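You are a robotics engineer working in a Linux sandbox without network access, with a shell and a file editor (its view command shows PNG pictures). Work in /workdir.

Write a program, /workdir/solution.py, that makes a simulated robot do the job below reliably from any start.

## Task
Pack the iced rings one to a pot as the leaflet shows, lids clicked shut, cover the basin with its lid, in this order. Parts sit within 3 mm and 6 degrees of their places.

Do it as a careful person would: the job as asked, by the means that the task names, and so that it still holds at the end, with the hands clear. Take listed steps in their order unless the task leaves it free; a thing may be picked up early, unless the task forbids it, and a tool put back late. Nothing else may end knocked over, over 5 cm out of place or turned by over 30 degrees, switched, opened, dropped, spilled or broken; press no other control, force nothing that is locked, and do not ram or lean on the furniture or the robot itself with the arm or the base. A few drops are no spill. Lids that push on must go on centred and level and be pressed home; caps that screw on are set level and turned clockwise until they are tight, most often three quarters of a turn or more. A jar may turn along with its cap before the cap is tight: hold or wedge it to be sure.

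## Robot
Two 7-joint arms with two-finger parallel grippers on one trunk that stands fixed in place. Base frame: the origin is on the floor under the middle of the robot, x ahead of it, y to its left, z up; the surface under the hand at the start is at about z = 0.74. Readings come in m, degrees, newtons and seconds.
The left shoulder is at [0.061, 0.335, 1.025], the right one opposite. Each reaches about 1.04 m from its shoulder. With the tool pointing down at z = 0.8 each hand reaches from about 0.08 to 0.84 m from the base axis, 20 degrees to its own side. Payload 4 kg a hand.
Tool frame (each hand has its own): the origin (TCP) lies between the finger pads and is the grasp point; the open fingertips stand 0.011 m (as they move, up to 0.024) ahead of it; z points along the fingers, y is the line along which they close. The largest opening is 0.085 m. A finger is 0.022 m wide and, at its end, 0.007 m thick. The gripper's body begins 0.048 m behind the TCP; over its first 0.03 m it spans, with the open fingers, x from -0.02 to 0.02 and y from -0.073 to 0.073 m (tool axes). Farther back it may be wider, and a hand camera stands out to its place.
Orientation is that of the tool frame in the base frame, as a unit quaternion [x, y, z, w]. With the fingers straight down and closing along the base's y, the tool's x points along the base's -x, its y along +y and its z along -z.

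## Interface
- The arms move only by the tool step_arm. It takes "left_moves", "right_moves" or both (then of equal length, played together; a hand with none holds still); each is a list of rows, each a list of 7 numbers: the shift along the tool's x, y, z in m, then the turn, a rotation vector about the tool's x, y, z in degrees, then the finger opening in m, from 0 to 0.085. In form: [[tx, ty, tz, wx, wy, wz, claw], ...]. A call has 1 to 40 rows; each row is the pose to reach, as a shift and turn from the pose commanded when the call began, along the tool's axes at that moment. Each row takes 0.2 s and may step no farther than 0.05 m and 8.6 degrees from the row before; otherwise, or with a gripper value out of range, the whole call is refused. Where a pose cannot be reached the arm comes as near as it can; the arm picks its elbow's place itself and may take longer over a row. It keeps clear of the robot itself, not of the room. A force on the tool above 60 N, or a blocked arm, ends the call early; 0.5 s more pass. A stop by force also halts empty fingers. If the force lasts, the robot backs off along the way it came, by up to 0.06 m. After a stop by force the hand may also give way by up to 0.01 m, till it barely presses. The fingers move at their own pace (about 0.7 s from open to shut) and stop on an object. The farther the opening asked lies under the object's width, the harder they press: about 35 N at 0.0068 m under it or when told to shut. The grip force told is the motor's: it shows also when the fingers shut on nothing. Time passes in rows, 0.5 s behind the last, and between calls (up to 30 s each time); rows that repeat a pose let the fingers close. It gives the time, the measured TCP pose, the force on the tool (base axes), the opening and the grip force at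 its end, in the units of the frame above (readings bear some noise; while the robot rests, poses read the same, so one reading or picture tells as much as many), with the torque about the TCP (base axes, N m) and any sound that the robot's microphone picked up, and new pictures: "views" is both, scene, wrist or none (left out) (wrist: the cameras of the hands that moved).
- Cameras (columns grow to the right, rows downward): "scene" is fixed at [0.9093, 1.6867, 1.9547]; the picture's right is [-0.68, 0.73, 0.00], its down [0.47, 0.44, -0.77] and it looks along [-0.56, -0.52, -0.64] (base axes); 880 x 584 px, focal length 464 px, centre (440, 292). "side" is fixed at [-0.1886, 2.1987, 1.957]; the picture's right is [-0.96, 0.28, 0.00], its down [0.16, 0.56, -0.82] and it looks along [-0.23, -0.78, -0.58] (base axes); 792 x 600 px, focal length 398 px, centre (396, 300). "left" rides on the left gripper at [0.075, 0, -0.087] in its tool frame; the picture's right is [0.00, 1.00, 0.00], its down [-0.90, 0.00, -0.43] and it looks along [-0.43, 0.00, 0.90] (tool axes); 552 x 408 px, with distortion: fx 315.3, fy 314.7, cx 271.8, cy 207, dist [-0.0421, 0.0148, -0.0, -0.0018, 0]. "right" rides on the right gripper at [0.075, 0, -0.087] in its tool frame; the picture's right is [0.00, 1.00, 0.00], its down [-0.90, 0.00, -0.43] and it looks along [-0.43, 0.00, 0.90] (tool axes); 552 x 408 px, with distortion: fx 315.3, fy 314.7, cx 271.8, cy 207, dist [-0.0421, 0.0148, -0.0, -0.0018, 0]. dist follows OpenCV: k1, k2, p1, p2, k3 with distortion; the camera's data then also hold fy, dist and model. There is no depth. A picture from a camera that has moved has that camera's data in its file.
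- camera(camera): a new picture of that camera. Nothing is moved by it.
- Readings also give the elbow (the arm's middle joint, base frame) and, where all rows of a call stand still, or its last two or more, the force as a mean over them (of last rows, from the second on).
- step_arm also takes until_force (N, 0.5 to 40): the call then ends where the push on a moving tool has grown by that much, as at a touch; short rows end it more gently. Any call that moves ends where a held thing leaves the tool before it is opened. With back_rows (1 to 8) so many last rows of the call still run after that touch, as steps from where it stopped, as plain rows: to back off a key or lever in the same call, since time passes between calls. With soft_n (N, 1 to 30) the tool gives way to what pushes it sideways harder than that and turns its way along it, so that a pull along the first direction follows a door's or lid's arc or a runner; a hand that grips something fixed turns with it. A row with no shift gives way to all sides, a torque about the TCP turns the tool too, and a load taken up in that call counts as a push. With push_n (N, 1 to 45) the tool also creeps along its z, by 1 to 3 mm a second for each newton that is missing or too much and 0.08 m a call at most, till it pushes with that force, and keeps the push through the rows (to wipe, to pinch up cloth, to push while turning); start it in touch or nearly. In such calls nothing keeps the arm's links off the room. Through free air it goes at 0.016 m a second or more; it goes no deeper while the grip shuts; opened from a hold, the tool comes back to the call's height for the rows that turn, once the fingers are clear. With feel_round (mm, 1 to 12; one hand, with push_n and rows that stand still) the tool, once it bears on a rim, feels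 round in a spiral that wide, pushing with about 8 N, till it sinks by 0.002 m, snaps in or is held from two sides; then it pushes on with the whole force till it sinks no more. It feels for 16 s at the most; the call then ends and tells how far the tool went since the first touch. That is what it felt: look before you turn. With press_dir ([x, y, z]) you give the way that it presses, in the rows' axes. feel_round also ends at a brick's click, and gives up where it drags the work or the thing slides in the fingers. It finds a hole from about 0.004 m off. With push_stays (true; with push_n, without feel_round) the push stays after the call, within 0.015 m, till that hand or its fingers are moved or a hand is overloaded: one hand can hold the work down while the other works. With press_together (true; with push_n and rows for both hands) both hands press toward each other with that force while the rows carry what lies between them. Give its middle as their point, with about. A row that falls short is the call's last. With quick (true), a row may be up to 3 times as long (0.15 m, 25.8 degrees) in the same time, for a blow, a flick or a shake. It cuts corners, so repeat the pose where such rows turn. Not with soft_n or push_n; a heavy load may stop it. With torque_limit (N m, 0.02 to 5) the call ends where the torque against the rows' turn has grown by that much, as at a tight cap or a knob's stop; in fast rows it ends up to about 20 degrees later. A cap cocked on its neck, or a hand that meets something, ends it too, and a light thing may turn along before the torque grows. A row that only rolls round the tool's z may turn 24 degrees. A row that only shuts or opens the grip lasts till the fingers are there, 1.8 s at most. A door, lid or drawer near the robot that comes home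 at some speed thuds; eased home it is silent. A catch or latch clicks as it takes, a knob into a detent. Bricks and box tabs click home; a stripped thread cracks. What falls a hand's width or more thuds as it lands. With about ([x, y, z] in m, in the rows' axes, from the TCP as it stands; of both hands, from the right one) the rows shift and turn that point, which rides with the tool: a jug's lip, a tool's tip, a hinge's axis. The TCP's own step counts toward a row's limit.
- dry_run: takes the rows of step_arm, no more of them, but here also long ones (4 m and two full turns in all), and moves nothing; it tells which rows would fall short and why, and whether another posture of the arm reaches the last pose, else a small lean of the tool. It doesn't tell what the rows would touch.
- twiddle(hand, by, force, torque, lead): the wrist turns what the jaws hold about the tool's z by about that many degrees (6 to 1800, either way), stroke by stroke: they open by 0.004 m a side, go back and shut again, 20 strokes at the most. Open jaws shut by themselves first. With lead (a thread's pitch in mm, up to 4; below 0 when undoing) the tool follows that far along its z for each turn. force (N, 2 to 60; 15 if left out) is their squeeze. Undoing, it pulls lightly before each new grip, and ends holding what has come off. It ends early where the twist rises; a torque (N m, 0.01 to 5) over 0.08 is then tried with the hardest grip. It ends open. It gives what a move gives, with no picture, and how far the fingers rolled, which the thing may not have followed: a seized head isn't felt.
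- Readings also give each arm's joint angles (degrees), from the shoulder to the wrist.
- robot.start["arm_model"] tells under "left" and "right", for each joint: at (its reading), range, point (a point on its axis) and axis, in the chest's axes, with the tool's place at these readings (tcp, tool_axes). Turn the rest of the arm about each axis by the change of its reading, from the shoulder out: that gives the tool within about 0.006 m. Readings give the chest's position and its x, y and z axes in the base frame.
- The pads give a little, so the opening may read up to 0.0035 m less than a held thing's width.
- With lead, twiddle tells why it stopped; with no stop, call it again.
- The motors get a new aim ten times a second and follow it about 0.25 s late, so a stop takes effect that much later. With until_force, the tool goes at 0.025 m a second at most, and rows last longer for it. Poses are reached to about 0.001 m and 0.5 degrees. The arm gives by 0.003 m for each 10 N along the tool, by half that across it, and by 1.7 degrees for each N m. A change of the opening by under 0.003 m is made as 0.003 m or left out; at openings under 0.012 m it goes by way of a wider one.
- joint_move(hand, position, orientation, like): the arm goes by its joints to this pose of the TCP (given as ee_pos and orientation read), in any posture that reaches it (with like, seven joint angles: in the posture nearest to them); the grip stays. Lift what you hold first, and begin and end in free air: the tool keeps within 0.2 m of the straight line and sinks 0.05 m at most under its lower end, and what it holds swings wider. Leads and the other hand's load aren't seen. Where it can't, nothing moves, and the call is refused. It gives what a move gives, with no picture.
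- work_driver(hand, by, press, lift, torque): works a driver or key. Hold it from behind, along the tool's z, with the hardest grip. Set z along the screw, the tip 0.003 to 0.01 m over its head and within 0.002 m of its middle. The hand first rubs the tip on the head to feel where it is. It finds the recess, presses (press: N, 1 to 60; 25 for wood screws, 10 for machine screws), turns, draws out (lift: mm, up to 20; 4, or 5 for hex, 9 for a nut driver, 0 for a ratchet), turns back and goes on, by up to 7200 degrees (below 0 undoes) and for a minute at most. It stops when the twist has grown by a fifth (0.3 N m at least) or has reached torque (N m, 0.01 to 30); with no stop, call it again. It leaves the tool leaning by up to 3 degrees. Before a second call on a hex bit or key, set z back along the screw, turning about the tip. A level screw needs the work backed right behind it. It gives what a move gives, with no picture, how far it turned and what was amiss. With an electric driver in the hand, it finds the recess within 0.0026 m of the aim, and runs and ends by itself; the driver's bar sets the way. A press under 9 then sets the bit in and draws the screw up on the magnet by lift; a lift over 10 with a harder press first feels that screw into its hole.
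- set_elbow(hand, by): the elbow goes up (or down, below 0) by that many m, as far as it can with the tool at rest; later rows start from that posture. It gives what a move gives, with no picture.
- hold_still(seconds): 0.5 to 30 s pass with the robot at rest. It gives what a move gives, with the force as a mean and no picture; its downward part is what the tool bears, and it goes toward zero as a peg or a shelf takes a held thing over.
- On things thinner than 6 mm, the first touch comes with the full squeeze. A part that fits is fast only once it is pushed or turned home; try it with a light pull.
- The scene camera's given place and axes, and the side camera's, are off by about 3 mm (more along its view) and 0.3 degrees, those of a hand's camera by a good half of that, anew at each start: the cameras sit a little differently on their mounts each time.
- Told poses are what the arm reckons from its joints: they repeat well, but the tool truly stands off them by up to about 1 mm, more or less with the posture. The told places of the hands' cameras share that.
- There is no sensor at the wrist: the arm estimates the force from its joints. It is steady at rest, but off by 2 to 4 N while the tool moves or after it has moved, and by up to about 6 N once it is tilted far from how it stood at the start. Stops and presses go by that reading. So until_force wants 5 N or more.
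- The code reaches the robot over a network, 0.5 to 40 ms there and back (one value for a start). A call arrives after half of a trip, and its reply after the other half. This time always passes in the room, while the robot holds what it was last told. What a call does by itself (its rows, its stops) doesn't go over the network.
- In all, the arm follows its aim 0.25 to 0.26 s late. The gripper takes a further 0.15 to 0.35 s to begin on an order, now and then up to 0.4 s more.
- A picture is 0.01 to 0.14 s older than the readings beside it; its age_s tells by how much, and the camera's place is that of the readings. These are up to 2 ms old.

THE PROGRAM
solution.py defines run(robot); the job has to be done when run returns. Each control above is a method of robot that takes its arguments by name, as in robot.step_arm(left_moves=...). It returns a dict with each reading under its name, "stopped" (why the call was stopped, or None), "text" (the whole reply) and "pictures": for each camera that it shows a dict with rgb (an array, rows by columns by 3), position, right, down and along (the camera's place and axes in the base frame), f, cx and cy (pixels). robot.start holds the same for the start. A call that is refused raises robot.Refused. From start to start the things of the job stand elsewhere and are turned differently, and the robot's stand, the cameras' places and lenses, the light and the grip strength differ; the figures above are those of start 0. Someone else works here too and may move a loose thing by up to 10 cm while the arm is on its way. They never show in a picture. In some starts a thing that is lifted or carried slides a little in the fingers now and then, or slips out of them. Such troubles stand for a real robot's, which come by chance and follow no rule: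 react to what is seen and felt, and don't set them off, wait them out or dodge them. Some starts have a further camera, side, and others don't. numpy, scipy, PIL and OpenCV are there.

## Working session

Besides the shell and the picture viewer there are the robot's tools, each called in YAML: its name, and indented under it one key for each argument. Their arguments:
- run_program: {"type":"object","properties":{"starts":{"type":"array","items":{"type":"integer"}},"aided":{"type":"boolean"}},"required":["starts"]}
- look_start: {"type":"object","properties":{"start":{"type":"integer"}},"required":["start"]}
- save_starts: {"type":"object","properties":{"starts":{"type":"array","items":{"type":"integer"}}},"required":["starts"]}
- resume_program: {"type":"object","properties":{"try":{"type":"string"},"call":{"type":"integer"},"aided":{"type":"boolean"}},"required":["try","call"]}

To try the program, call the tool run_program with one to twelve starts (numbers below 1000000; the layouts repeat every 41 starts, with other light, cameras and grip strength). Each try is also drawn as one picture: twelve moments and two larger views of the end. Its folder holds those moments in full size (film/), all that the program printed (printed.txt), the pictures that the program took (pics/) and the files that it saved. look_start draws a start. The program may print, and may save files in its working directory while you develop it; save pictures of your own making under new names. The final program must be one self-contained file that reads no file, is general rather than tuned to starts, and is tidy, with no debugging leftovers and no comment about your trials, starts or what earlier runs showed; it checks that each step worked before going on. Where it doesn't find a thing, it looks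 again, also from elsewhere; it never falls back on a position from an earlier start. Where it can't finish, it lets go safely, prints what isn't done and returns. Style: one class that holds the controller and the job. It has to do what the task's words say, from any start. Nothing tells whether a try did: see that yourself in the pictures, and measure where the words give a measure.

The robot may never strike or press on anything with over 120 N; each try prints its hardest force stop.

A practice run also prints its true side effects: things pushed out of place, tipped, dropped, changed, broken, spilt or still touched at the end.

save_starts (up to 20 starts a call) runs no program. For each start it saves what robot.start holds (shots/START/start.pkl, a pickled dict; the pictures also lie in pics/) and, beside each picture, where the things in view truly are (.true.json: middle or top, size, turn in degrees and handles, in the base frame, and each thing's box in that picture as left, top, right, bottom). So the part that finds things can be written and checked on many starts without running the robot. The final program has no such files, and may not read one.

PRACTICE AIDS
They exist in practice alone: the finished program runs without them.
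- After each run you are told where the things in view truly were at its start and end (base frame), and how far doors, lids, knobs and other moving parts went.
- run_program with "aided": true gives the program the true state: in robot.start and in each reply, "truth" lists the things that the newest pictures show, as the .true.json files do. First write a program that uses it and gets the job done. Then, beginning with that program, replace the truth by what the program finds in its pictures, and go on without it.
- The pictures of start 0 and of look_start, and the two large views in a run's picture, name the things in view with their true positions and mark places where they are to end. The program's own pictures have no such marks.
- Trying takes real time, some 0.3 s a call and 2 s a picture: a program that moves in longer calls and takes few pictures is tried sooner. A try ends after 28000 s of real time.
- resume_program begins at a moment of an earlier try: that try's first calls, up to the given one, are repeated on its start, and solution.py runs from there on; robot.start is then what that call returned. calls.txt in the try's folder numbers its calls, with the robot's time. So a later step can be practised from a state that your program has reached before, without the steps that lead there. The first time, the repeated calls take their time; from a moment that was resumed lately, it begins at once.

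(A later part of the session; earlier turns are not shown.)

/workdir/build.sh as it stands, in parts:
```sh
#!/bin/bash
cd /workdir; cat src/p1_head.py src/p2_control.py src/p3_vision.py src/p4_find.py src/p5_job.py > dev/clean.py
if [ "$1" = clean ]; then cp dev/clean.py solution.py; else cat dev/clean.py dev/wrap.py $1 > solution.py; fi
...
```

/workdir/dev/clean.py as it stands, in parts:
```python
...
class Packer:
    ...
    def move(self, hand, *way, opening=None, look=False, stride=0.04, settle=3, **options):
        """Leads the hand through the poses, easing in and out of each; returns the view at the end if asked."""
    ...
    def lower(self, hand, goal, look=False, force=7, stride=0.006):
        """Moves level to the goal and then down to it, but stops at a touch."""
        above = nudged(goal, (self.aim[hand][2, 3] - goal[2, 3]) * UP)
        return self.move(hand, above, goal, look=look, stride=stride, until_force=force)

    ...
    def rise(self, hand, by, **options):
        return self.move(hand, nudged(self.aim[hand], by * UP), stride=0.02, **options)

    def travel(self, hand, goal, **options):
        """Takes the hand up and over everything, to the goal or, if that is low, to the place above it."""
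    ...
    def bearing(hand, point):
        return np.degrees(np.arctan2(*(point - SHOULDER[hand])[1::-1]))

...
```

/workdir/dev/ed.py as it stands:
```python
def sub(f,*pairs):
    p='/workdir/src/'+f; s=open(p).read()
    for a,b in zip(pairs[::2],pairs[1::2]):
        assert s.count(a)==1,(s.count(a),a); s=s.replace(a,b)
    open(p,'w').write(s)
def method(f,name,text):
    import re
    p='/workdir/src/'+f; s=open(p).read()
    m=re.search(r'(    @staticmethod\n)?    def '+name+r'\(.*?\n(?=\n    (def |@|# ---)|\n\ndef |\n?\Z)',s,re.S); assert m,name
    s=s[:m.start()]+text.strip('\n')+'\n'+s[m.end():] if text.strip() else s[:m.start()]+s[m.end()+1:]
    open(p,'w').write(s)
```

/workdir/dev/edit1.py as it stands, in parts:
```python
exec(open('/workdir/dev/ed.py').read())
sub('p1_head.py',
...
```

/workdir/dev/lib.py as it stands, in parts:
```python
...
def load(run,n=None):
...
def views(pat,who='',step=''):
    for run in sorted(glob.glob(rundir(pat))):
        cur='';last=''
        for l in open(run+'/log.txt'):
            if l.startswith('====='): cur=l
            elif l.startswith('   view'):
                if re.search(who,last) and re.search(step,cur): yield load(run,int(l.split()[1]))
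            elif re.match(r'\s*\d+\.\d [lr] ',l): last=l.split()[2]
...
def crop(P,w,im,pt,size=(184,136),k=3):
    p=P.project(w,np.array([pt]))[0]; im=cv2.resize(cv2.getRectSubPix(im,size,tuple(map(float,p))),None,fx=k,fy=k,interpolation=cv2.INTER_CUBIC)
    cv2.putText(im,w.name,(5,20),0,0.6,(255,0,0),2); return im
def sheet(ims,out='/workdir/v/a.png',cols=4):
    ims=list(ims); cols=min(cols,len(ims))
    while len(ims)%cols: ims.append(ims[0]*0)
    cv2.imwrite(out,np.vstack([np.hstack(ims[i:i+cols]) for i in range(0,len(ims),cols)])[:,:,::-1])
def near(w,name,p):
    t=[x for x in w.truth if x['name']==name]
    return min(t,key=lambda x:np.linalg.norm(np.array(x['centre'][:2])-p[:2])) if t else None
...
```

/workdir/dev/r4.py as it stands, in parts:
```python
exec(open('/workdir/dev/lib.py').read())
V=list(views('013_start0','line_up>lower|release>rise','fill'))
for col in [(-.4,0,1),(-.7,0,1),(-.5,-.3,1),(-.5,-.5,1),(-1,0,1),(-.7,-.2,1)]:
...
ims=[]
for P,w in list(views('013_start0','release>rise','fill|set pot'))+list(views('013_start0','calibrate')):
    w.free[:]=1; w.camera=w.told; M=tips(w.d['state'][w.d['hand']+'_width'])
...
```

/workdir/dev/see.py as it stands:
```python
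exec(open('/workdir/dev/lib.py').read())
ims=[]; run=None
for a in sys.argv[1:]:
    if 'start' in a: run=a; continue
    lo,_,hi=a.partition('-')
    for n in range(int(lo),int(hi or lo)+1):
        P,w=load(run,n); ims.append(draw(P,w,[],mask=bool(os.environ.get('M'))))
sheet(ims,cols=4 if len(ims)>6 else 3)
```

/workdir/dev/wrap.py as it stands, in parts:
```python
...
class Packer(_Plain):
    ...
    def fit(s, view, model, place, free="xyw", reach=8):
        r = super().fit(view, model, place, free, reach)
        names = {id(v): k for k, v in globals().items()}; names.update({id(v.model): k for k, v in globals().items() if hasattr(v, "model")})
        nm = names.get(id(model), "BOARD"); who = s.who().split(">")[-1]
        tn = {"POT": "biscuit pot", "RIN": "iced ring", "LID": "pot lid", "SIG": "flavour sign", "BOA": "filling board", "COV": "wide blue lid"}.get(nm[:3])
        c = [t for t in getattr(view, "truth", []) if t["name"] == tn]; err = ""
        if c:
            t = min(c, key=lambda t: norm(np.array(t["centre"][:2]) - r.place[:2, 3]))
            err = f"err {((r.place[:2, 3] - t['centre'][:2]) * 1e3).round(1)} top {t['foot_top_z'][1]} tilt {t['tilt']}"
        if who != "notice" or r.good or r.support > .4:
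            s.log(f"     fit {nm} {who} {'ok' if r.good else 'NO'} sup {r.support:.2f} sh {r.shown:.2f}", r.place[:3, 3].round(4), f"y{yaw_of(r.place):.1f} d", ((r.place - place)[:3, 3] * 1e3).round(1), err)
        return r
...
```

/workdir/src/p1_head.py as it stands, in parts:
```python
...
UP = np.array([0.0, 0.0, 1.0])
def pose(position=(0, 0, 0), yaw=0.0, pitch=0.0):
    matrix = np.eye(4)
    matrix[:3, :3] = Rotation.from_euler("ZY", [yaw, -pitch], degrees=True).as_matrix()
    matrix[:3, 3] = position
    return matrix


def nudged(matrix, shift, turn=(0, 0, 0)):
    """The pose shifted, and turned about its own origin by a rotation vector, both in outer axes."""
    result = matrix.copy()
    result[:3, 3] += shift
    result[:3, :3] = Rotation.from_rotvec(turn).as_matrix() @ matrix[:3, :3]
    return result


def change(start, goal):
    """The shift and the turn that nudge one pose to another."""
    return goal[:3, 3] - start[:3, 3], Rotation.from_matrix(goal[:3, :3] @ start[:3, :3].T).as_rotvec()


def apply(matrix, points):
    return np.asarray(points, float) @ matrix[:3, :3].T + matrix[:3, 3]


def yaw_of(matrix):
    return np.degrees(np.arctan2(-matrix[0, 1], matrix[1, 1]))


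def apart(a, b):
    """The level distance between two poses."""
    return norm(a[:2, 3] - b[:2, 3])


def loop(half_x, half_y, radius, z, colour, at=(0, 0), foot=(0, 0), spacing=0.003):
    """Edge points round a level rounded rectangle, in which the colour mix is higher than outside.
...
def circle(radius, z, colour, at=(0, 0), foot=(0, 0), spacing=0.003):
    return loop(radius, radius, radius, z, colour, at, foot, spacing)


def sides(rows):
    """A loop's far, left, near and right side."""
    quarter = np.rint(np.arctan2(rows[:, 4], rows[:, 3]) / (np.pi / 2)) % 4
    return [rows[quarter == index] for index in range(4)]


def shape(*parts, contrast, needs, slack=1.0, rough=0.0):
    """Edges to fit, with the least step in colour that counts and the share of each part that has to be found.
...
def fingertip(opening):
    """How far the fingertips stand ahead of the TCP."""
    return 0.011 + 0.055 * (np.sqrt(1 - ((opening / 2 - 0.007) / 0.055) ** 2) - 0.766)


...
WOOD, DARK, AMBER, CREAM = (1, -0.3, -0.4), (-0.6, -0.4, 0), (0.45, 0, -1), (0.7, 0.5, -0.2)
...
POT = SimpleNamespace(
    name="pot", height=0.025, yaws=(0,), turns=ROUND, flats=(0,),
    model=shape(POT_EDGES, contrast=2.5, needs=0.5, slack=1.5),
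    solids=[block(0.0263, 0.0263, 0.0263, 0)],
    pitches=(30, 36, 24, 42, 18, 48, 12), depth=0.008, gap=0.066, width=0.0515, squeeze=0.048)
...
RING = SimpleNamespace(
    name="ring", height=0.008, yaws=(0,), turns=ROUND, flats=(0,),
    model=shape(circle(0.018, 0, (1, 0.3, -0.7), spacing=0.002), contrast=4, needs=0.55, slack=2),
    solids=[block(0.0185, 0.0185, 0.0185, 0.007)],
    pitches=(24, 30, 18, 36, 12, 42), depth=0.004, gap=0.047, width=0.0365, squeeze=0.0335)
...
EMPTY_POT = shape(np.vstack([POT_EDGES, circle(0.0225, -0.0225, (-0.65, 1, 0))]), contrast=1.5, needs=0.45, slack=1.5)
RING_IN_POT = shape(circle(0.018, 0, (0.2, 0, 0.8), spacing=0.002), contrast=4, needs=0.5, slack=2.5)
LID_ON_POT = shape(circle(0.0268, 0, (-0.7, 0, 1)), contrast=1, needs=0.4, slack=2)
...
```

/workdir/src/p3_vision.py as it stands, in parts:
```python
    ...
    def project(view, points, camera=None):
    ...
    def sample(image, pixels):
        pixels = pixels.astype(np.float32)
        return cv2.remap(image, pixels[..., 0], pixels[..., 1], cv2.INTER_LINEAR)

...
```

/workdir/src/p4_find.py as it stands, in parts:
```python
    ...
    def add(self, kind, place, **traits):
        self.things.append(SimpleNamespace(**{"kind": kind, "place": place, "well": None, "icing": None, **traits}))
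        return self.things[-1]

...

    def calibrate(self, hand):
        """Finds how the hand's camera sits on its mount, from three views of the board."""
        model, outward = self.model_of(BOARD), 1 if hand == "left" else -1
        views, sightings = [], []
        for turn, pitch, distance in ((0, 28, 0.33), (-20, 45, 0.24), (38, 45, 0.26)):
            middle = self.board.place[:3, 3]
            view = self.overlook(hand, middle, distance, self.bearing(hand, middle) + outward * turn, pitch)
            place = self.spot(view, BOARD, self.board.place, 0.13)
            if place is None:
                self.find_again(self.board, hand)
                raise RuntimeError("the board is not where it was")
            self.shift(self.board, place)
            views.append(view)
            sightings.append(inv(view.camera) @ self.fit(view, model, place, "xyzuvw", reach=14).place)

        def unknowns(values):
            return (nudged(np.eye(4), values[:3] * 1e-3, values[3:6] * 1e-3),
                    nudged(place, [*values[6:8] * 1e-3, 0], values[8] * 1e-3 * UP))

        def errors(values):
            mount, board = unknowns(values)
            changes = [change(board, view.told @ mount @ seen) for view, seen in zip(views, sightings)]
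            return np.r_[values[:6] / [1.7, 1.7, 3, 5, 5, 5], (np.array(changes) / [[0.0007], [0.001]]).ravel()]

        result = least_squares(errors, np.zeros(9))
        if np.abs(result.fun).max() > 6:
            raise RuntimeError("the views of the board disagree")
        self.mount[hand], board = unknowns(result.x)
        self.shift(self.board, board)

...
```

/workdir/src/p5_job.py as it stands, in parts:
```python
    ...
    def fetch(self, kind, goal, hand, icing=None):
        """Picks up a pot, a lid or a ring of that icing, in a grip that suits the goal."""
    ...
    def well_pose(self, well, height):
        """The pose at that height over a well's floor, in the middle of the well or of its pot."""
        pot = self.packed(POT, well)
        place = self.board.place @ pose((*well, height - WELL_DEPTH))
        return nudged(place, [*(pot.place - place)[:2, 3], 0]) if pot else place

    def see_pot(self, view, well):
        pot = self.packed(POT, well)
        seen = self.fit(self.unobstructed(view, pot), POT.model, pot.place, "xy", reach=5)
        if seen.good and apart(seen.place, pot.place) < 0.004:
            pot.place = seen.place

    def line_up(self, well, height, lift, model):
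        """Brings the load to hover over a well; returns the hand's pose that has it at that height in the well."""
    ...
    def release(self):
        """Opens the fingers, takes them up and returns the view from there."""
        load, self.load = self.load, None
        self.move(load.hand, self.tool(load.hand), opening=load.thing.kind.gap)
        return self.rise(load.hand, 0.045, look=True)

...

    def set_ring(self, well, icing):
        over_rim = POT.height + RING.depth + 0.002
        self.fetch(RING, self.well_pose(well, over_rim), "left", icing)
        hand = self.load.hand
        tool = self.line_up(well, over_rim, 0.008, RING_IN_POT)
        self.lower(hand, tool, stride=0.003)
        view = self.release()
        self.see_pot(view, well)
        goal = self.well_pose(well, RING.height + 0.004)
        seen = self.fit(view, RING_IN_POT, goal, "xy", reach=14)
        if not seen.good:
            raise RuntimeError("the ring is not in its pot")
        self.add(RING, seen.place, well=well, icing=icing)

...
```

View /workdir/v/a.png

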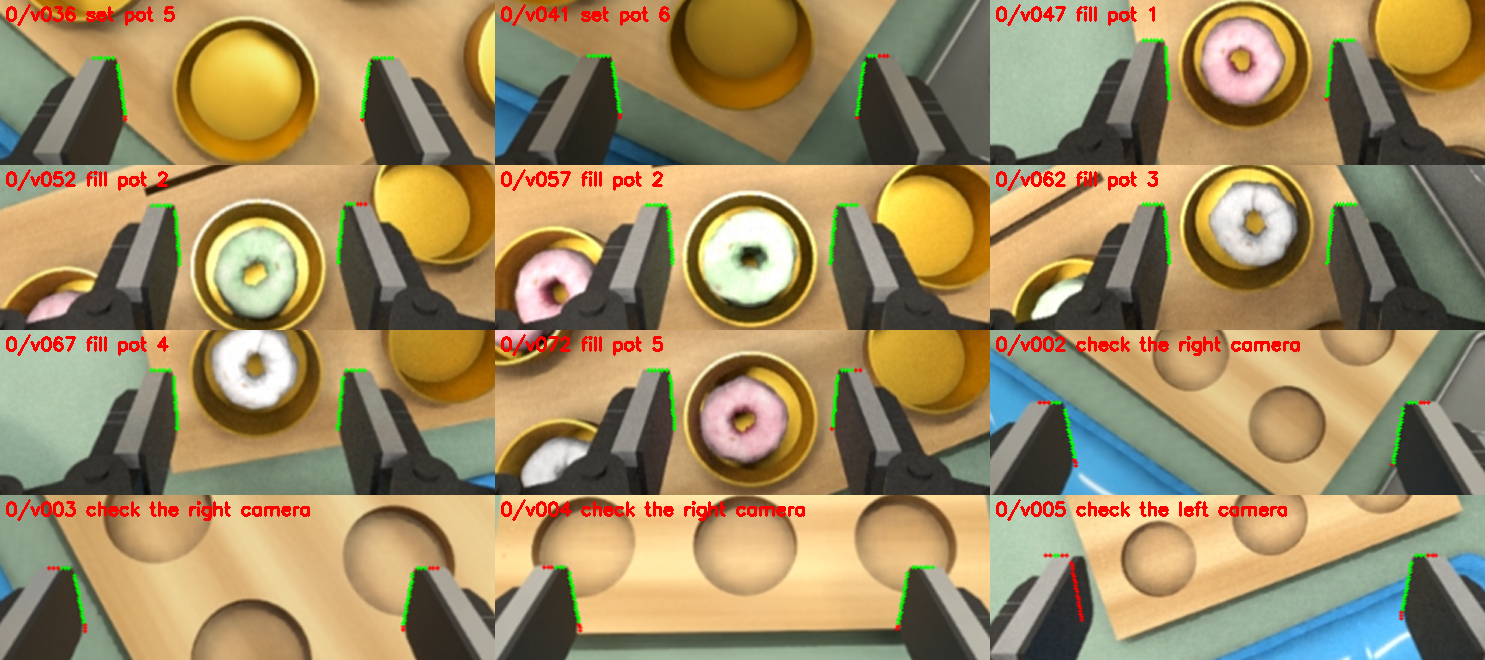

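```bash
cd /workdir; cat > dev/edit2.py <<'E'
exec(open('/workdir/dev/ed.py').read())
sub('p1_head.py',
'''RING_IN_POT = shape(circle(0.018, 0, (0.2, 0, 0.8), spacing=0.002), contrast=4, needs=0.5, slack=2.5)''',
'''RING_IN_POT = shape(circle(0.0182, 0, (-0.7, -0.2, 1), spacing=0.002), contrast=3, needs=0.6, slack=1.5, rough=0.0012)''',
'''contrast=4, needs=0.55, slack=2),''','''contrast=4, needs=0.65, slack=1, rough=0.001),''')
sub('p4_find.py',
'''"""Finds how the hand's camera sits on its mount, from three views of the board."""''',
'''"""Finds how the hand's camera sits on its mount, from three views of the board and one of the fingers."""''',
'''
        def unknowns(values):''','''        close = self.travel(hand, pose(middle, self.bearing(hand, middle), 33), opening=0.045, look=True)
        fingers = inv(close.camera) @ self.see_fingers(close)

        def unknowns(values):''',
'''            return np.r_[values[:6] / [1.7, 1.7, 3, 5, 5, 5], (np.array(changes) / [[0.0007], [0.001]]).ravel()]''',
'''            return np.r_[values[:6] / [1.7, 1.7, 3, 5, 5, 5], (np.array(changes) / [[0.0007], [0.001]]).ravel(),
                         (inv(close.tool) @ close.told @ mount @ fingers)[1:3, 3] / [0.0003, 0.0015]]''',
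'''    def calibrate(self, hand):''','''    def see_fingers(self, view):
        """The hand's pose as its own camera sees it, from the inner edges of the fingertips."""
        opening = self.state[view.hand + "_width"]
        tips = [sides(loop(0.009, opening / 2, 0, -fingertip(opening), WOOD, spacing=0.001))[side] for side in (1, 3)]
        whole = SimpleNamespace(**{**vars(view), "free": np.ones_like(view.free)})
        seen = self.fit(whole, shape(*tips, contrast=4, needs=0.6, slack=1.5), view.tool, "xyz", reach=14)
        if not seen.good:
            raise RuntimeError("the fingers are not to be seen")
        return seen.place

    def calibrate(self, hand):''')
method('p5_job.py','set_ring','''
    def drag(self, hand, ring, goal):
        """Draws a ring along to the goal, with the shut fingertips in its hole; returns the view afterwards."""
        start = self.aim[hand]
        tool = nudged(start, ring[:3, 3] + 0.004 * UP - apply(start, [-0.011, 0, -fingertip(0)]))
        self.move(hand, nudged(tool, 0.015 * UP), opening=0, stride=0.02, settle=5)
        self.lower(hand, tool, force=6, stride=0.002)
        self.move(hand, nudged(self.aim[hand], [*(goal - ring)[:2, 3], 0]), stride=0.001)
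        self.rise(hand, 0.015)
        return self.move(hand, start, opening=RING.gap, stride=0.02, settle=5, look=True)

    def set_ring(self, well, icing):
        over_rim = POT.height + RING.depth + 0.002
        self.fetch(RING, self.well_pose(well, over_rim), "left", icing)
        hand = self.load.hand
        tool = self.line_up(well, over_rim, 0.008, RING_IN_POT)
        self.lower(hand, tool, stride=0.003)
        view = self.release()
        for _ in range(4):
            self.see_pot(view, well)
            goal = self.well_pose(well, RING.height + 0.0035)
            seen = self.fit(view, RING_IN_POT, goal, "xy")
            if not seen.good:
                raise RuntimeError("the ring is not in its pot")
            if apart(seen.place, goal) < 0.0018:
                break
            view = self.drag(hand, seen.place, goal)
        self.add(RING, seen.place, well=well, icing=icing)
''')
E
python3 dev/edit2.py; sed -i 's/tn = {"POT": "biscuit pot",/tn = {"EMP": "biscuit pot", "POT": "biscuit pot",/' dev/wrap.py
cat > dev/r5.py <<'E'
exec(open('/workdir/dev/lib.py').read())
for P,w in views('013_start0','release>rise','fill|set pot'):
    t=near(w,'biscuit pot',apply(w.tool,[0,0,-0.07])); s=P.fit(w,RING_IN_POT,pose([*t['centre'][:2],.7585]),'xy')
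    print(w.name,round(s.support,2),(change(w.tool,P.see_fingers(w))[0]@w.tool[:3,:3]*1e3).round(1))
E
python3 dev/r5.py; ./build.sh
```

```text
0/v016 set pot 1 0.32 [ 0.  -0.  -0.2]
0/v021 set pot 2 0.32 [-0.  -0.3 -0. ]
0/v026 set pot 3 0.43 [-0.  -0.6  0.4]
0/v031 set pot 4 0.45 [-0.  -0.1 -0.9]
0/v036 set pot 5 0.57 [-0.  -0.1  0.2]
1026 solution.pyTraceback (most recent call last):
  File "/workdir/dev/r5.py", line 4, in <module>
    print(w.name,round(s.support,2),(change(w.tool,P.see_fingers(w))[0]@w.tool[:3,:3]*1e3).round(1))
                                                   ~~~~~~~~~~~~~^^^
  File "<string>", line 611, in see_fingers
RuntimeError: the fingers are not to be seen
```

run_program:
  starts: [0]
  aided: true

```text
start 0: the program ran to its end; ended at 781 s after 265 calls; force stops 0; side effects: none; picture: runs/015_start0/film.png
truly, at the start (base frame, m): filling board middle [0.67, 0.081, 0.748], turned -92.0 degrees; biscuit pot middle [0.424, -0.135, 0.756], turned -88.0 degrees; iced ring middle [0.552, 0.472, 0.75], turned 143.0 degrees; biscuit pot middle [0.427, -0.221, 0.756], turned -88.0 degrees; iced ring middle [0.663, 0.519, 0.75], turned -167.0 degrees; biscuit pot middle [0.43, -0.307, 0.756], turned -88.0 degrees; iced ring middle [0.584, 0.514, 0.75], turned -117.0 degrees; biscuit pot middle [0.503, -0.132, 0.756], turned -88.0 degrees; iced ring middle [0.569, 0.395, 0.75], turned -67.0 degrees; biscuit pot middle [0.506, -0.218, 0.756], turned -88.0 degrees; iced ring middle [0.615, 0.555, 0.75], turned -17.0 degrees; biscuit pot middle [0.509, -0.304, 0.756], turned -88.0 degrees; iced ring middle [0.6, 0.436, 0.75], turned 33.0 degrees; flavour sign middle [0.727, -0.211, 0.774], turned -88.0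 degrees; pot lid middle [0.582, -0.13, 0.752], turned -88.0 degrees; pot lid middle [0.585, -0.216, 0.752], turned -88.0 degrees
truly, at the end (base frame, m): filling board middle [0.673, 0.079, 0.748], turned -93.0 degrees; biscuit pot middle [0.627, 0.162, 0.759], turned -101.0 degrees; iced ring middle [0.711, 0.161, 0.768], turned -133.0 degrees; biscuit pot middle [0.622, 0.082, 0.759], turned -21.0 degrees; iced ring middle [0.619, 0.003, 0.758], turned 137.0 degrees; biscuit pot middle [0.619, 0.002, 0.759], turned -61.0 degrees; iced ring middle [0.696, -0.003, 0.758], turned -119.0 degrees; biscuit pot middle [0.713, 0.159, 0.772], turned -132.0 degrees; iced ring middle [0.629, 0.163, 0.758], turned -112.0 degrees; biscuit pot middle [0.702, 0.079, 0.759], turned -62.0 degrees; iced ring middle [0.622, 0.083, 0.758], turned -124.0 degrees; biscuit pot middle [0.698, -0.001, 0.759], turned -52.0 degrees; iced ring middle [0.702, 0.078, 0.758], turned 12.0 degrees; flavour sign middle [0.727, -0.211, 0.774], turned -88.0 degrees; pot lid middle [0.582, -0.129, 0.752], turned -85.0 degrees; pot lid middle [0.585, -0.216, 0.752], turned -88.0 degrees
shut pot 1: the load has left the fingers
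shut pot 1: the lid cannot be lined up with its place
shut pot 1: the lid cannot be lined up with its place
shut pot 1: the lid cannot be lined up with its place
shut pot 1: the lid cannot be lined up with its place
Not done: shut pot 1, shut pot 2, shut pot 3, shut pot 4, shut pot 5, shut pot 6, set the sign up, cover the basin.
```

```bash
cd /workdir; L=runs/015_start0/log.txt; sed -n '/===== fill pot 1/,/===== shut pot 1/p' $L | grep -E "=====|RING_IN_POT|see_pot|drag>lower" | cut -c1-170; sed -n '/===== shut pot 1/,$p' $L | grep -v "notice" | head -48 | cut -c1-250 | sed 's/ q \[[^]]*\] ey [-0-9.]*//'
```

```text
===== fill pot 1 196
     fit POT see_pot ok sup 0.57 sh 1.00 [0.7046 0.1595 0.772 ] y-2.5 d [-0.2  0.2  0. ] err [ 0.6 -0.5] top 0.772 tilt 0
     fit RING_IN_POT line_up ok sup 0.95 sh 0.70 [0.7035 0.159  0.7861] y-12.3 d [-1.  -0.3  0. ] err [ 0.5 -0. ] top 0.794 tilt 1
     fit POT see_pot ok sup 0.96 sh 1.00 [0.7045 0.1595 0.772 ] y-2.5 d [-0.1 -0.1  0. ] err [ 0.5 -0.5] top 0.772 tilt 0
     fit RING_IN_POT set_ring ok sup 1.00 sh 1.00 [0.7052 0.1604 0.7585] y-2.5 d [0.7 0.9 0. ] err [ 0.2 -0.6] top 0.766 tilt 0
===== fill pot 2 222
     fit POT see_pot ok sup 0.64 sh 1.00 [0.7006 0.0803 0.772 ] y-2.5 d [-0.2 -0.6  0. ] err [ 0.6 -0.7] top 0.772 tilt 0
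     fit RING_IN_POT line_up NO sup 0.46 sh 0.73 [0.6955 0.0829 0.7856] y-22.7 d [-5.1  2.2  0. ] err [-4.5  1.9] top 0.793 tilt 0
     fit POT see_pot ok sup 0.69 sh 1.00 [0.701  0.0801 0.772 ] y-2.5 d [ 0.3 -0.1  0. ] err [ 1.  -0.9] top 0.772 tilt 0
     fit RING_IN_POT set_ring ok sup 1.00 sh 1.00 [0.7008 0.0796 0.7585] y-2.5 d [-0.2 -0.5  0. ] err [ 0.8 -0.4] top 0.766 tilt 0
===== fill pot 3 243
     fit POT see_pot ok sup 0.56 sh 1.00 [ 0.6973 -0.0012  0.772 ] y-2.5 d [0.1 0.1 0. ] err [ 0.3 -1.2] top 0.772 tilt 0
     fit RING_IN_POT line_up ok sup 0.93 sh 0.73 [ 0.6966 -0.0019  0.7858] y-32.3 d [-0.6 -0.2  0. ] err [ 0.6 -0.9] top 0.793 tilt 1
     fit POT see_pot ok sup 0.88 sh 1.00 [ 0.6974 -0.002   0.772 ] y-2.5 d [-0.3 -0.8  0. ] err [ 0.4 -1. ] top 0.772 tilt 0
     fit RING_IN_POT set_ring ok sup 1.00 sh 1.00 [ 0.6967 -0.0048  0.7585] y-2.5 d [-0.7 -2.9  0. ] err [ 0.7 -0.8] top 0.766 tilt 0
 358.4 l set_ring>drag>lower n16 p [ 0.6975 -0.0054  0.7918] y-32 pi24 e [ 0.4 -0.3  3.4] 0.2 F [-2.6, 0.1, 4.1] w 0.0 25.1 q [ 36  56  17  73 -31  31  28] ey 0.13 
     fit POT see_pot ok sup 0.92 sh 1.00 [0.6979 0.0004 0.772 ] y-2.5 d [0.5 2.4 0. ] err [ 0.9 -0.6] top 0.772 tilt 0
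     fit RING_IN_POT set_ring ok sup 1.00 sh 1.00 [ 0.6967 -0.0009  0.7585] y-2.5 d [-1.2 -1.3  0. ] err [ 0.7 -0.9] top 0.766 tilt 0
===== fill pot 4 273
     fit POT see_pot ok sup 0.70 sh 1.00 [0.624  0.1633 0.772 ] y-2.5 d [0.1 0.1 0. ] err [ 1.  -0.7] top 0.772 tilt 0
     fit RING_IN_POT line_up ok sup 0.92 sh 0.70 [0.6248 0.1628 0.7859] y-12.5 d [ 0.6 -0.7  0. ] err [-0.2 -0.2] top 0.793 tilt 1
     fit POT see_pot ok sup 0.84 sh 1.00 [0.6241 0.1634 0.772 ] y-2.5 d [-0.2  0.2  0. ] err [ 1.1 -0.6] top 0.772 tilt 0
     fit RING_IN_POT set_ring ok sup 0.96 sh 1.00 [0.6247 0.1652 0.7585] y-2.5 d [0.6 1.7 0. ] err [-0.3 -0.8] top 0.766 tilt 0
 398.7 l set_ring>drag>lower n16 p [0.6312 0.1639 0.7915] y-13 pi12 e [0.7 0.1 3.8] 0.0 F [-1.6, -2.7, 1.9] w 0.0 24.7 q [ 32  49  26  88 -31  38  20] ey 0.17 ["stopped i
     fit POT see_pot ok sup 0.82 sh 1.00 [0.6245 0.1625 0.772 ] y-2.5 d [ 0.4 -0.9  0. ] err [ 0.5 -0.5] top 0.772 tilt 0
     fit RING_IN_POT set_ring ok sup 1.00 sh 1.00 [0.625  0.1638 0.7585] y-2.5 d [0.5 1.2 0. ] err [-0.  -0.2] top 0.766 tilt 0
===== fill pot 5 304
     fit POT see_pot ok sup 0.65 sh 1.00 [0.6204 0.0827 0.772 ] y-2.5 d [-0.6  0.4  0. ] err [ 1.4 -1.3] top 0.772 tilt 0
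     fit RING_IN_POT line_up NO sup 0.45 sh 0.75 [0.6151 0.0854 0.7863] y-22.6 d [-5.1  2.9  0. ] err [-4.9  3.4] top 0.794 tilt 1
     fit POT see_pot ok sup 0.79 sh 1.00 [0.6206 0.0829 0.772 ] y-2.5 d [0.3 0.  0. ] err [ 1.6 -0.1] top 0.772 tilt 0
     fit RING_IN_POT set_ring ok sup 1.00 sh 1.00 [0.6232 0.0852 0.7585] y-2.5 d [2.5 2.3 0. ] err [ 1.2 -0.8] top 0.766 tilt 0
 441.8 l set_ring>drag>lower n16 p [0.6174 0.0879 0.7909] y-22 pi42 e [ 1.1 -0.2  3.6] 0.6 F [-0.8, -1.4, 4.7] w 0.0 25.4 q [ 28  46   7 116   6 -25 -10] ey 0.19 
     fit POT see_pot ok sup 0.81 sh 1.00 [0.6205 0.0821 0.772 ] y-2.5 d [-0.1 -0.8  0. ] err [ 1.5 -0.9] top 0.772 tilt 0
     fit RING_IN_POT set_ring ok sup 0.91 sh 1.00 [0.6203 0.0831 0.7585] y-2.5 d [-0.2  1.   0. ] err [ 1.3 -0.9] top 0.766 tilt 0
===== fill pot 6 345
     fit POT see_pot ok sup 0.70 sh 1.00 [0.617  0.0035 0.772 ] y-2.4 d [-0.5  0.4  0. ] err [-0.  -0.5] top 0.772 tilt 0
     fit RING_IN_POT line_up ok sup 0.90 sh 0.75 [0.6182 0.0024 0.7864] y-32.5 d [ 1.2 -1.5  0. ] err [ 1.2 -1.6] top 0.793 tilt 0
     fit POT see_pot ok sup 0.86 sh 1.00 [0.6177 0.0032 0.772 ] y-2.5 d [ 0.6 -0.3  0. ] err [ 0.7 -0.8] top 0.772 tilt 0
     fit RING_IN_POT set_ring ok sup 1.00 sh 1.00 [0.6195 0.0051 0.7585] y-2.5 d [1.8 1.9 0. ] err [ 1.5 -0.9] top 0.766 tilt 0
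 484.8 l set_ring>drag>lower n16 p [0.6162 0.007  0.7918] y-32 pi36 e [ 0.8 -0.6  3.9] 0.3 F [-0.2, -3.5, 1.0] w 0.0 24.8 q [ 29  46  -1 104  12  -7  -9] ey 0.19 ["stoppe
     fit POT see_pot ok sup 0.83 sh 1.00 [0.6178 0.002  0.772 ] y-2.5 d [ 0.  -1.2  0. ] err [ 0.8 -1. ] top 0.772 tilt 0
     fit RING_IN_POT set_ring ok sup 1.00 sh 1.00 [0.6186 0.0031 0.7585] y-2.5 d [0.8 1.1 0. ] err [ 1.6 -0.9] top 0.766 tilt 0
===== shut pot 1 382
===== shut pot 1 382
 496.1 l set_lid>fetch>gather>overlook>travel>park>travel n25 p [0.4598 0.399  1.0907] y-0 pi10 e [-0.2 -1.   0.7] 0.2 F [-1.4, -2.2, 0.0] w 0.0474 0.1 
 499.2 r set_lid>fetch>gather>overlook>travel n13 p [ 0.5561 -0.215   0.908 ] y0 pi26 e [0.1 0.6 0.4] 0.3 F [-1.9, 0.0, -1.5] w 0.0851 0.1 
   view 79
   plan right lid [ 0.678 -0.217] yaw 10 pitch 36 clear 20.0 t 0.0
 501.9 r set_lid>fetch>travel n10 p [ 0.6748 -0.2176  0.848 ] y10 pi36 e [-0.2  0.3  0. ] 0.4 F [-1.4, 1.6, -1.5] w 0.0701 0.1 
   view 80
 506.7 r set_lid>fetch>take>lower n19 p [ 0.6758 -0.2178  0.7941] y10 pi36 e [ 0.3 -0.1  0.3] 0.2 F [-0.6, 1.6, -0.7] w 0.0701 0.0 
   view 81
     fit LID take ok sup 1.00 sh 1.00 [ 0.6785 -0.2172  0.76  ] y-0.0 d [-0.1 -0.   0. ] err [93.5 -1.2] top 0.76 tilt 0
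 509.4 r set_lid>fetch>take>lower n11 p [ 0.6757 -0.2175  0.7697] y10 pi36 e [ 0.4  0.2 -0.1] 0.2 F [-0.6, 0.4, -0.3] w 0.0701 0.2 
 511.1 r set_lid>fetch>take n3 p [ 0.6757 -0.2175  0.7697] y10 pi36 e [ 0.2  0.1 -0.1] 0.1 F [-0.7, 0.4, -0.4] w 0.0592 20.6 
 515.8 r set_lid>line_up>travel n21 p [0.6469 0.1138 0.8449] y38 pi36 e [-0.6 -0.7  1.2] 0.5 F [-1.5, 0.7, -1.4] w 0.0592 20.2 
   view 82
     fit BOARD still_there ok sup 1.00 sh 0.64 [0.6699 0.0819 0.757 ] y-2.4 d [-1.5  1.7  0. ] err [-0.1  0.9] top 0.757 tilt 0
     fit POT see_pot ok sup 0.50 sh 0.96 [0.7037 0.1605 0.772 ] y-2.4 d [ 0.1 -0.1  0. ] err [-0.3  0.5] top 0.772 tilt 0
 517.8 r set_lid>line_up>travel n7 p [0.701  0.1583 0.8445] y37 pi36 e [-0.5 -0.5  0.8] 0.2 F [-1.7, 0.5, -0.7] w 0.0592 20.6 
 521.4 r set_lid>line_up>lower n15 p [0.7013 0.1587 0.8051] y37 pi36 e [-0.2 -0.1  0.4] 0.2 F [-1.2, 1.0, 0.3] w 0.0592 20.2 
   view 83
     fit LID_ON_POT line_up ok sup 0.42 sh 0.86 [0.7021 0.1595 0.7954] y37.5 d [-1.4 -0.9  0. ] err [120.1 289.5] top 0.76 tilt 0
     fit BOARD still_there ok sup 1.00 sh 0.26 [0.67   0.0816 0.757 ] y-2.4 d [ 0.  -0.2  0. ] err [-0.   0.6] top 0.757 tilt 0
 524.6 r set_lid>lower n13 p [0.7029 0.1599 0.7925] y37 pi36 e [-0.   0.2  3.8] 0.1 F [-2.5, 0.3, 3.7] w 0.0592 19.4 
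 527.5 r set_lid>press_home n12 p [0.7061 0.1625 0.7787] y38 pi37 e [  3.2   2.6 -13.8] 1.2 F [-8.3, -3.6, 24.3] w 0.0579 17.3 
 530.4 r set_lid>press_home n12 p [0.7075 0.1633 0.7789] y37 pi38 e [1.4 0.8 0.2] 0.7 F [-9.2, -5.4, 33.2] w 0.0579 18.1 
 532.9 r set_lid>line_up>travel n10 p [0.6451 0.1143 0.8105] y37 pi35 e [ -2.4  -2.4 -33.2] 1.5 F [-0.4, 0.8, -0.6] w 0.0579 16.9 
   view 84
     fit BOARD still_there ok sup 1.00 sh 0.58 [0.6673 0.0806 0.757 ] y-2.3 d [-2.6 -1.   0. ] err [-0.7  0.6] top 0.757 tilt 0
     fit POT see_pot ok sup 0.66 sh 1.00 [0.7004 0.159  0.772 ] y-2.3 d [-0.7 -0.2  0. ] err [-0.6 -0. ] top 0.772 tilt 0
 535.3 r set_lid>line_up>travel n9 p [0.6992 0.1585 0.8435] y38 pi36 e [-0.4  0.3 -0.2] 0.5 F [-2.1, 0.6, -1.4] w 0.0579 16.7 
 538.9 r set_lid>line_up>lower n15 p [0.6992 0.1589 0.8044] y38 pi36 e [-0.4  0.7 -0.3] 0.2 F [-2.7, 1.7, -0.7] w 0.0579 16.6 
   view 85
     fit LID_ON_POT line_up ok sup 0.40 sh 0.80 [0.6971 0.1638 0.7947] y37.6 d [-2.9  4.1  0. ] err [115.1 293.8] top 0.76 tilt 0
     fit BOARD still_there ok sup 1.00 sh 0.27 [0.6677 0.0808 0.757 ] y-2.3 d [0.4 0.2 0. ] err [-0.3  0.8] top 0.757 tilt 0
 542.4 r set_lid>lower n15 p [0.702  0.1559 0.7926] y38 pi36 e [-0.5  1.8  3.9] 0.4 F [-2.4, 2.8, 3.9] w 0.0579 16.5 
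 545.3 r set_lid>press_home n12 p [0.7051 0.1595 0.7892] y38 pi38 e [ 3.1  3.6 -3.4] 1.5 F [-7.3, -2.2, 24.2] w 0.0579 17.3 
 548.7 r set_lid>press_home n12 p [0.7081 0.1631 0.7831] y38 pi38 e [ 3.   3.6 -6.1] 0.9 F [-2.1, 0.7, -1.4] w 0.0525 0.0 ['stops so far: 1', 'stopped in row 12 (right hand): the arm was blocked (hand on somet
!!!! RuntimeError('the load has left the fingers')
 550.0 r recover n3 p [0.7086 0.163  0.7841] y38 pi38 e [ 0.5 -0.1  1. ] 0.2 F [-2.2, 0.1, -0.9] w 0.0624 0.0 ['stops so far: 1']
 551.9 r recover>travel n7 p [0.7085 0.1628 0.8489] y38 pi38 e [ 0.2 -0.3  0.9] 0.1 F [-2.1, 1.4, -2.4] w 0.0624 0.2 ['stops so far: 1']
   plan right lid [ 0.583 -0.129] yaw 40 pitch 36 clear 8.6 t 0.0
 555.9 r set_lid>fetch>travel n17 p [ 0.5807 -0.1313  0.8489] y40 pi36 e [0.6 0.1 0.9] 0.2 F [-1.6, 1.5, -2.2] w 0.0704 0.1 ['stops so far: 1']
   view 86
 560.5 r set_lid>fetch>take>lower n19 p [ 0.5804 -0.1308  0.7947] y40 pi36 e [0.4 0.2 0.9] 0.2 F [-2.6, 1.3, -0.7] w 0.0704 0.1 ['stops so far: 1']
   view 87
     fit LID take ok sup 1.00 sh 1.00 [ 0.5823 -0.1292  0.76  ] y-0.0 d [-0.1 -0.3  0. ] err [0.3 0.8] top 0.76 tilt 0
 563.2 r set_lid>fetch>take>lower n11 p [ 0.5798 -0.1311  0.7704] y40 pi36 e [-0.   0.2  0.6] 0.2 F [-2.3, 1.5, -0.5] w 0.0704 0.0 ['stops so far: 1']
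 564.8 r set_lid>fetch>take n3 p [ 0.5799 -0.1311  0.7704] y40 pi36 e [0.1 0.1 0.3] 0.1 F [-2.3, 1.5, -0.6] w 0.0582 16.2 ['stops so far: 1']
 568.7 r set_lid>line_up>travel n17 p [0.6425 0.1143 0.8452] y38 pi36 e [-0.4 -0.3  0.8] 0.2 F [-3.6, 2.3, -1.1] w 0.0582 16.4 ['stops so far: 1']
```

```bash
cd /workdir; python3 dev/see.py 015_start0 81-86; grep -l "snap" runs/*/printed.txt; grep -h -B3 -A1 "snap" runs/00[4-9]*/printed.txt | cut -c1-330 | head -30
```

```text
runs/008_start0/printed.txt
{'name': 'pot lid', 'centre': [0.619, 0.004, 0.774], 'size': [0.059, 0.059, 0.016], 'yaw': -63.0, 'tilt': 1, 'foot_top_z': [0.766, 0.783]}
r t 105.0 p [0.6172 0.0041 0.8077] err [0.3 0.1 1.5] ang 0.3 F [-5.9, -1.4, 17.0] w 0.0 25.0 q [ 30  46  -5  96  38  12 -42]  
{'name': 'pot lid', 'centre': [0.619, 0.004, 0.774], 'size': [0.059, 0.059, 0.016], 'yaw': -63.0, 'tilt': 2, 'foot_top_z': [0.765, 0.783]}
r t 106.5 p [0.6172 0.0037 0.8071] err [ 0.  -0.4  1.4] ang 0.36 F [-7.5, -2.4, 19.1] w 0.0 24.4 q [ 29  46  -5  96  38  11 -42]  ['heard: snap']
{'name': 'pot lid', 'centre': [0.619, 0.004, 0.773], 'size': [0.059, 0.059, 0.016], 'yaw': -63.0, 'tilt': 1, 'foot_top_z': [0.765, 0.782]}
```

View /workdir/v/a.png

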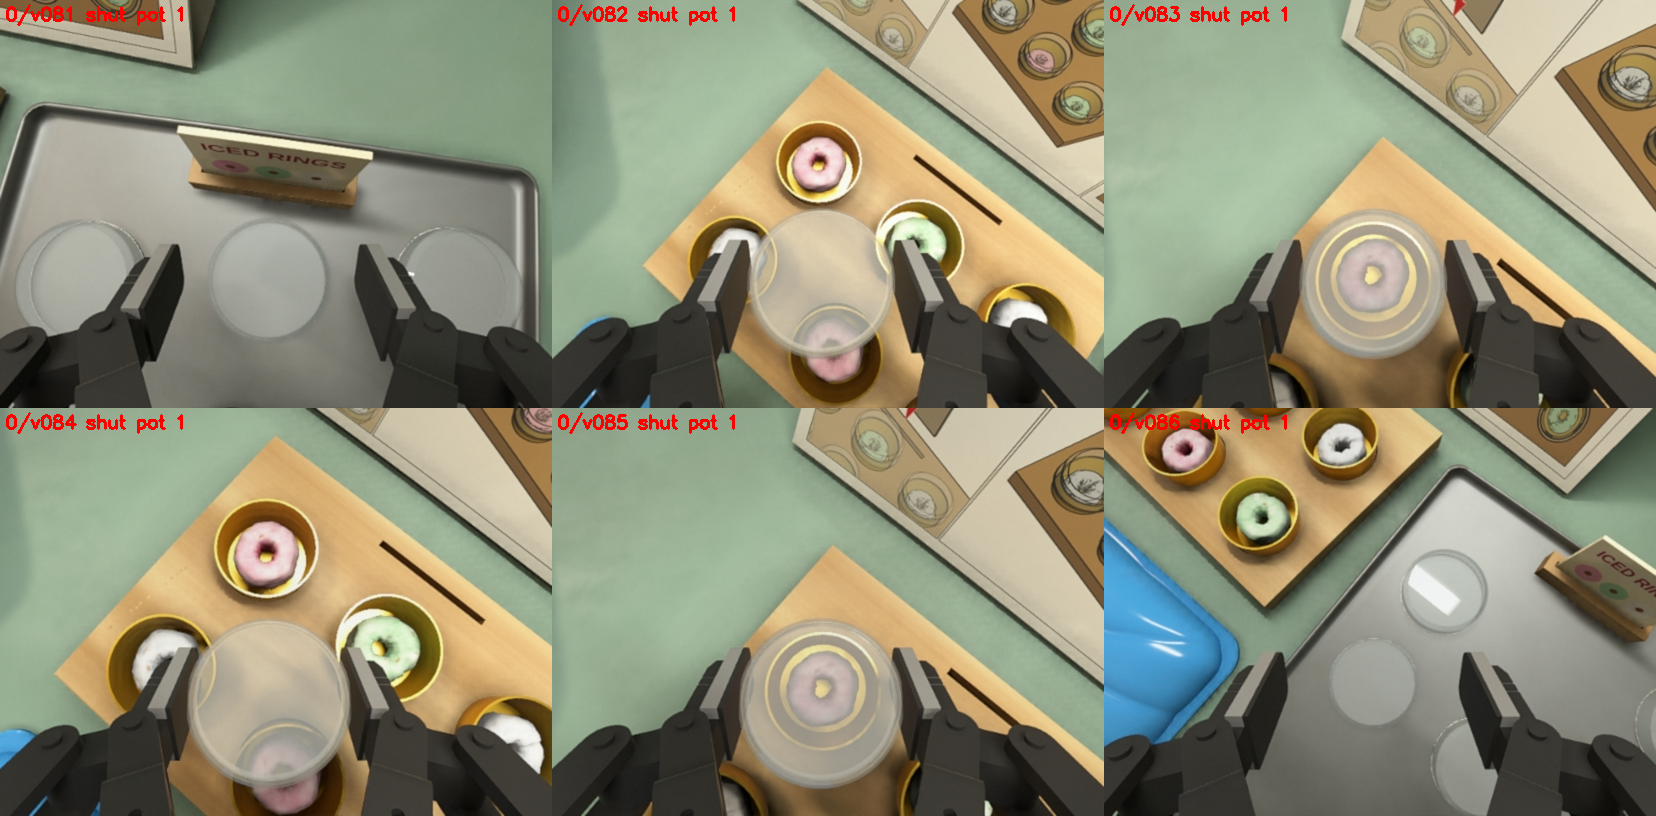

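```bash
cd /workdir; cat > dev/l1.py <<'E'
exec(open('/workdir/dev/lib.py').read())
ims=[]
for n in (82,83,88,89):
    P,w=load('015_start0',n); T=w.tool@P.load.held
    ims.append(crop(P,w,w.rgb,T[:3,3],(170,160),2.4))
    if n in (82,83):
        rs=np.arange(.022,.0315,.0005); A=np.radians([a for a in range(0,360,4)]); 
        for z in (0,):
          for nm,sel in (('far',np.abs((np.degrees(A)+180)%360-180)<40),('near',np.abs(np.degrees(A)-180)<40)):
            Tt=pose(T[:3,3],yaw_of(w.tool)); pts=np.array([[[r*np.cos(a),r*np.sin(a),z] for a in A[sel]] for r in rs])
            pr=np.median(P.sample(w.image,P.project(w,apply(Tt,pts))),1)
            print(n,nm,' '.join(f'{r*1e3:.1f}:{p[0]:.0f}/{p[2]:.0f}' for r,p in zip(rs,pr)))
        print('cam in lid',apply(inv(Tt),w.camera[:3,3]))
sheet(ims)
E
python3 dev/l1.py; grep -n -E " (496|499|492)\.[0-9]" runs/015_start0/calls.txt | head -3 | cut -c1-200; head -3 runs/015_start0/calls.txt | cut -c1-200
```

```text
82 far 22.0:217/170 22.5:217/170 23.0:216/171 23.5:216/170 24.0:216/170 24.5:215/169 25.0:215/169 25.5:214/169 26.0:213/168 26.5:212/166 27.0:211/167 27.5:205/158 28.0:196/141 28.5:192/128 29.0:193/117 29.5:194/113 30.0:194/111 30.5:192/107 31.0:185/111 31.5:204/118
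82 near 22.0:194/165 22.5:193/166 23.0:191/161 23.5:192/160 24.0:193/160 24.5:199/167 25.0:203/171 25.5:197/165 26.0:182/151 26.5:170/136 27.0:165/129 27.5:156/121 28.0:153/105 28.5:153/93 29.0:156/98 29.5:164/112 30.0:160/126 30.5:148/107 31.0:146/83 31.5:148/69
cam in lid [ 0.0055 -0.0015  0.1243]
83 far 22.0:199/163 22.5:234/198 23.0:244/210 23.5:227/189 24.0:216/173 24.5:215/169 25.0:215/169 25.5:212/168 26.0:202/161 26.5:192/156 27.0:188/153 27.5:191/153 28.0:197/145 28.5:208/139 29.0:221/136 29.5:227/132 30.0:229/130 30.5:229/130 31.0:230/131 31.5:230/131
83 near 22.0:174/146 22.5:170/148 23.0:171/149 23.5:172/149 24.0:175/152 24.5:180/159 25.0:181/161 25.5:171/154 26.0:157/143 26.5:149/136 27.0:148/128 27.5:144/115 28.0:142/100 28.5:136/77 29.0:135/68 29.5:137/66 30.0:138/67 30.5:139/67 31.0:139/67 31.5:138/67
cam in lid [ 0.0057 -0.0004  0.1246]
160:160 496.1 s step_arm
161:161 499.2 s step_arm
1 8.7 s joint_move
2 17.0 s joint_move
3 19.5 s step_arm
```

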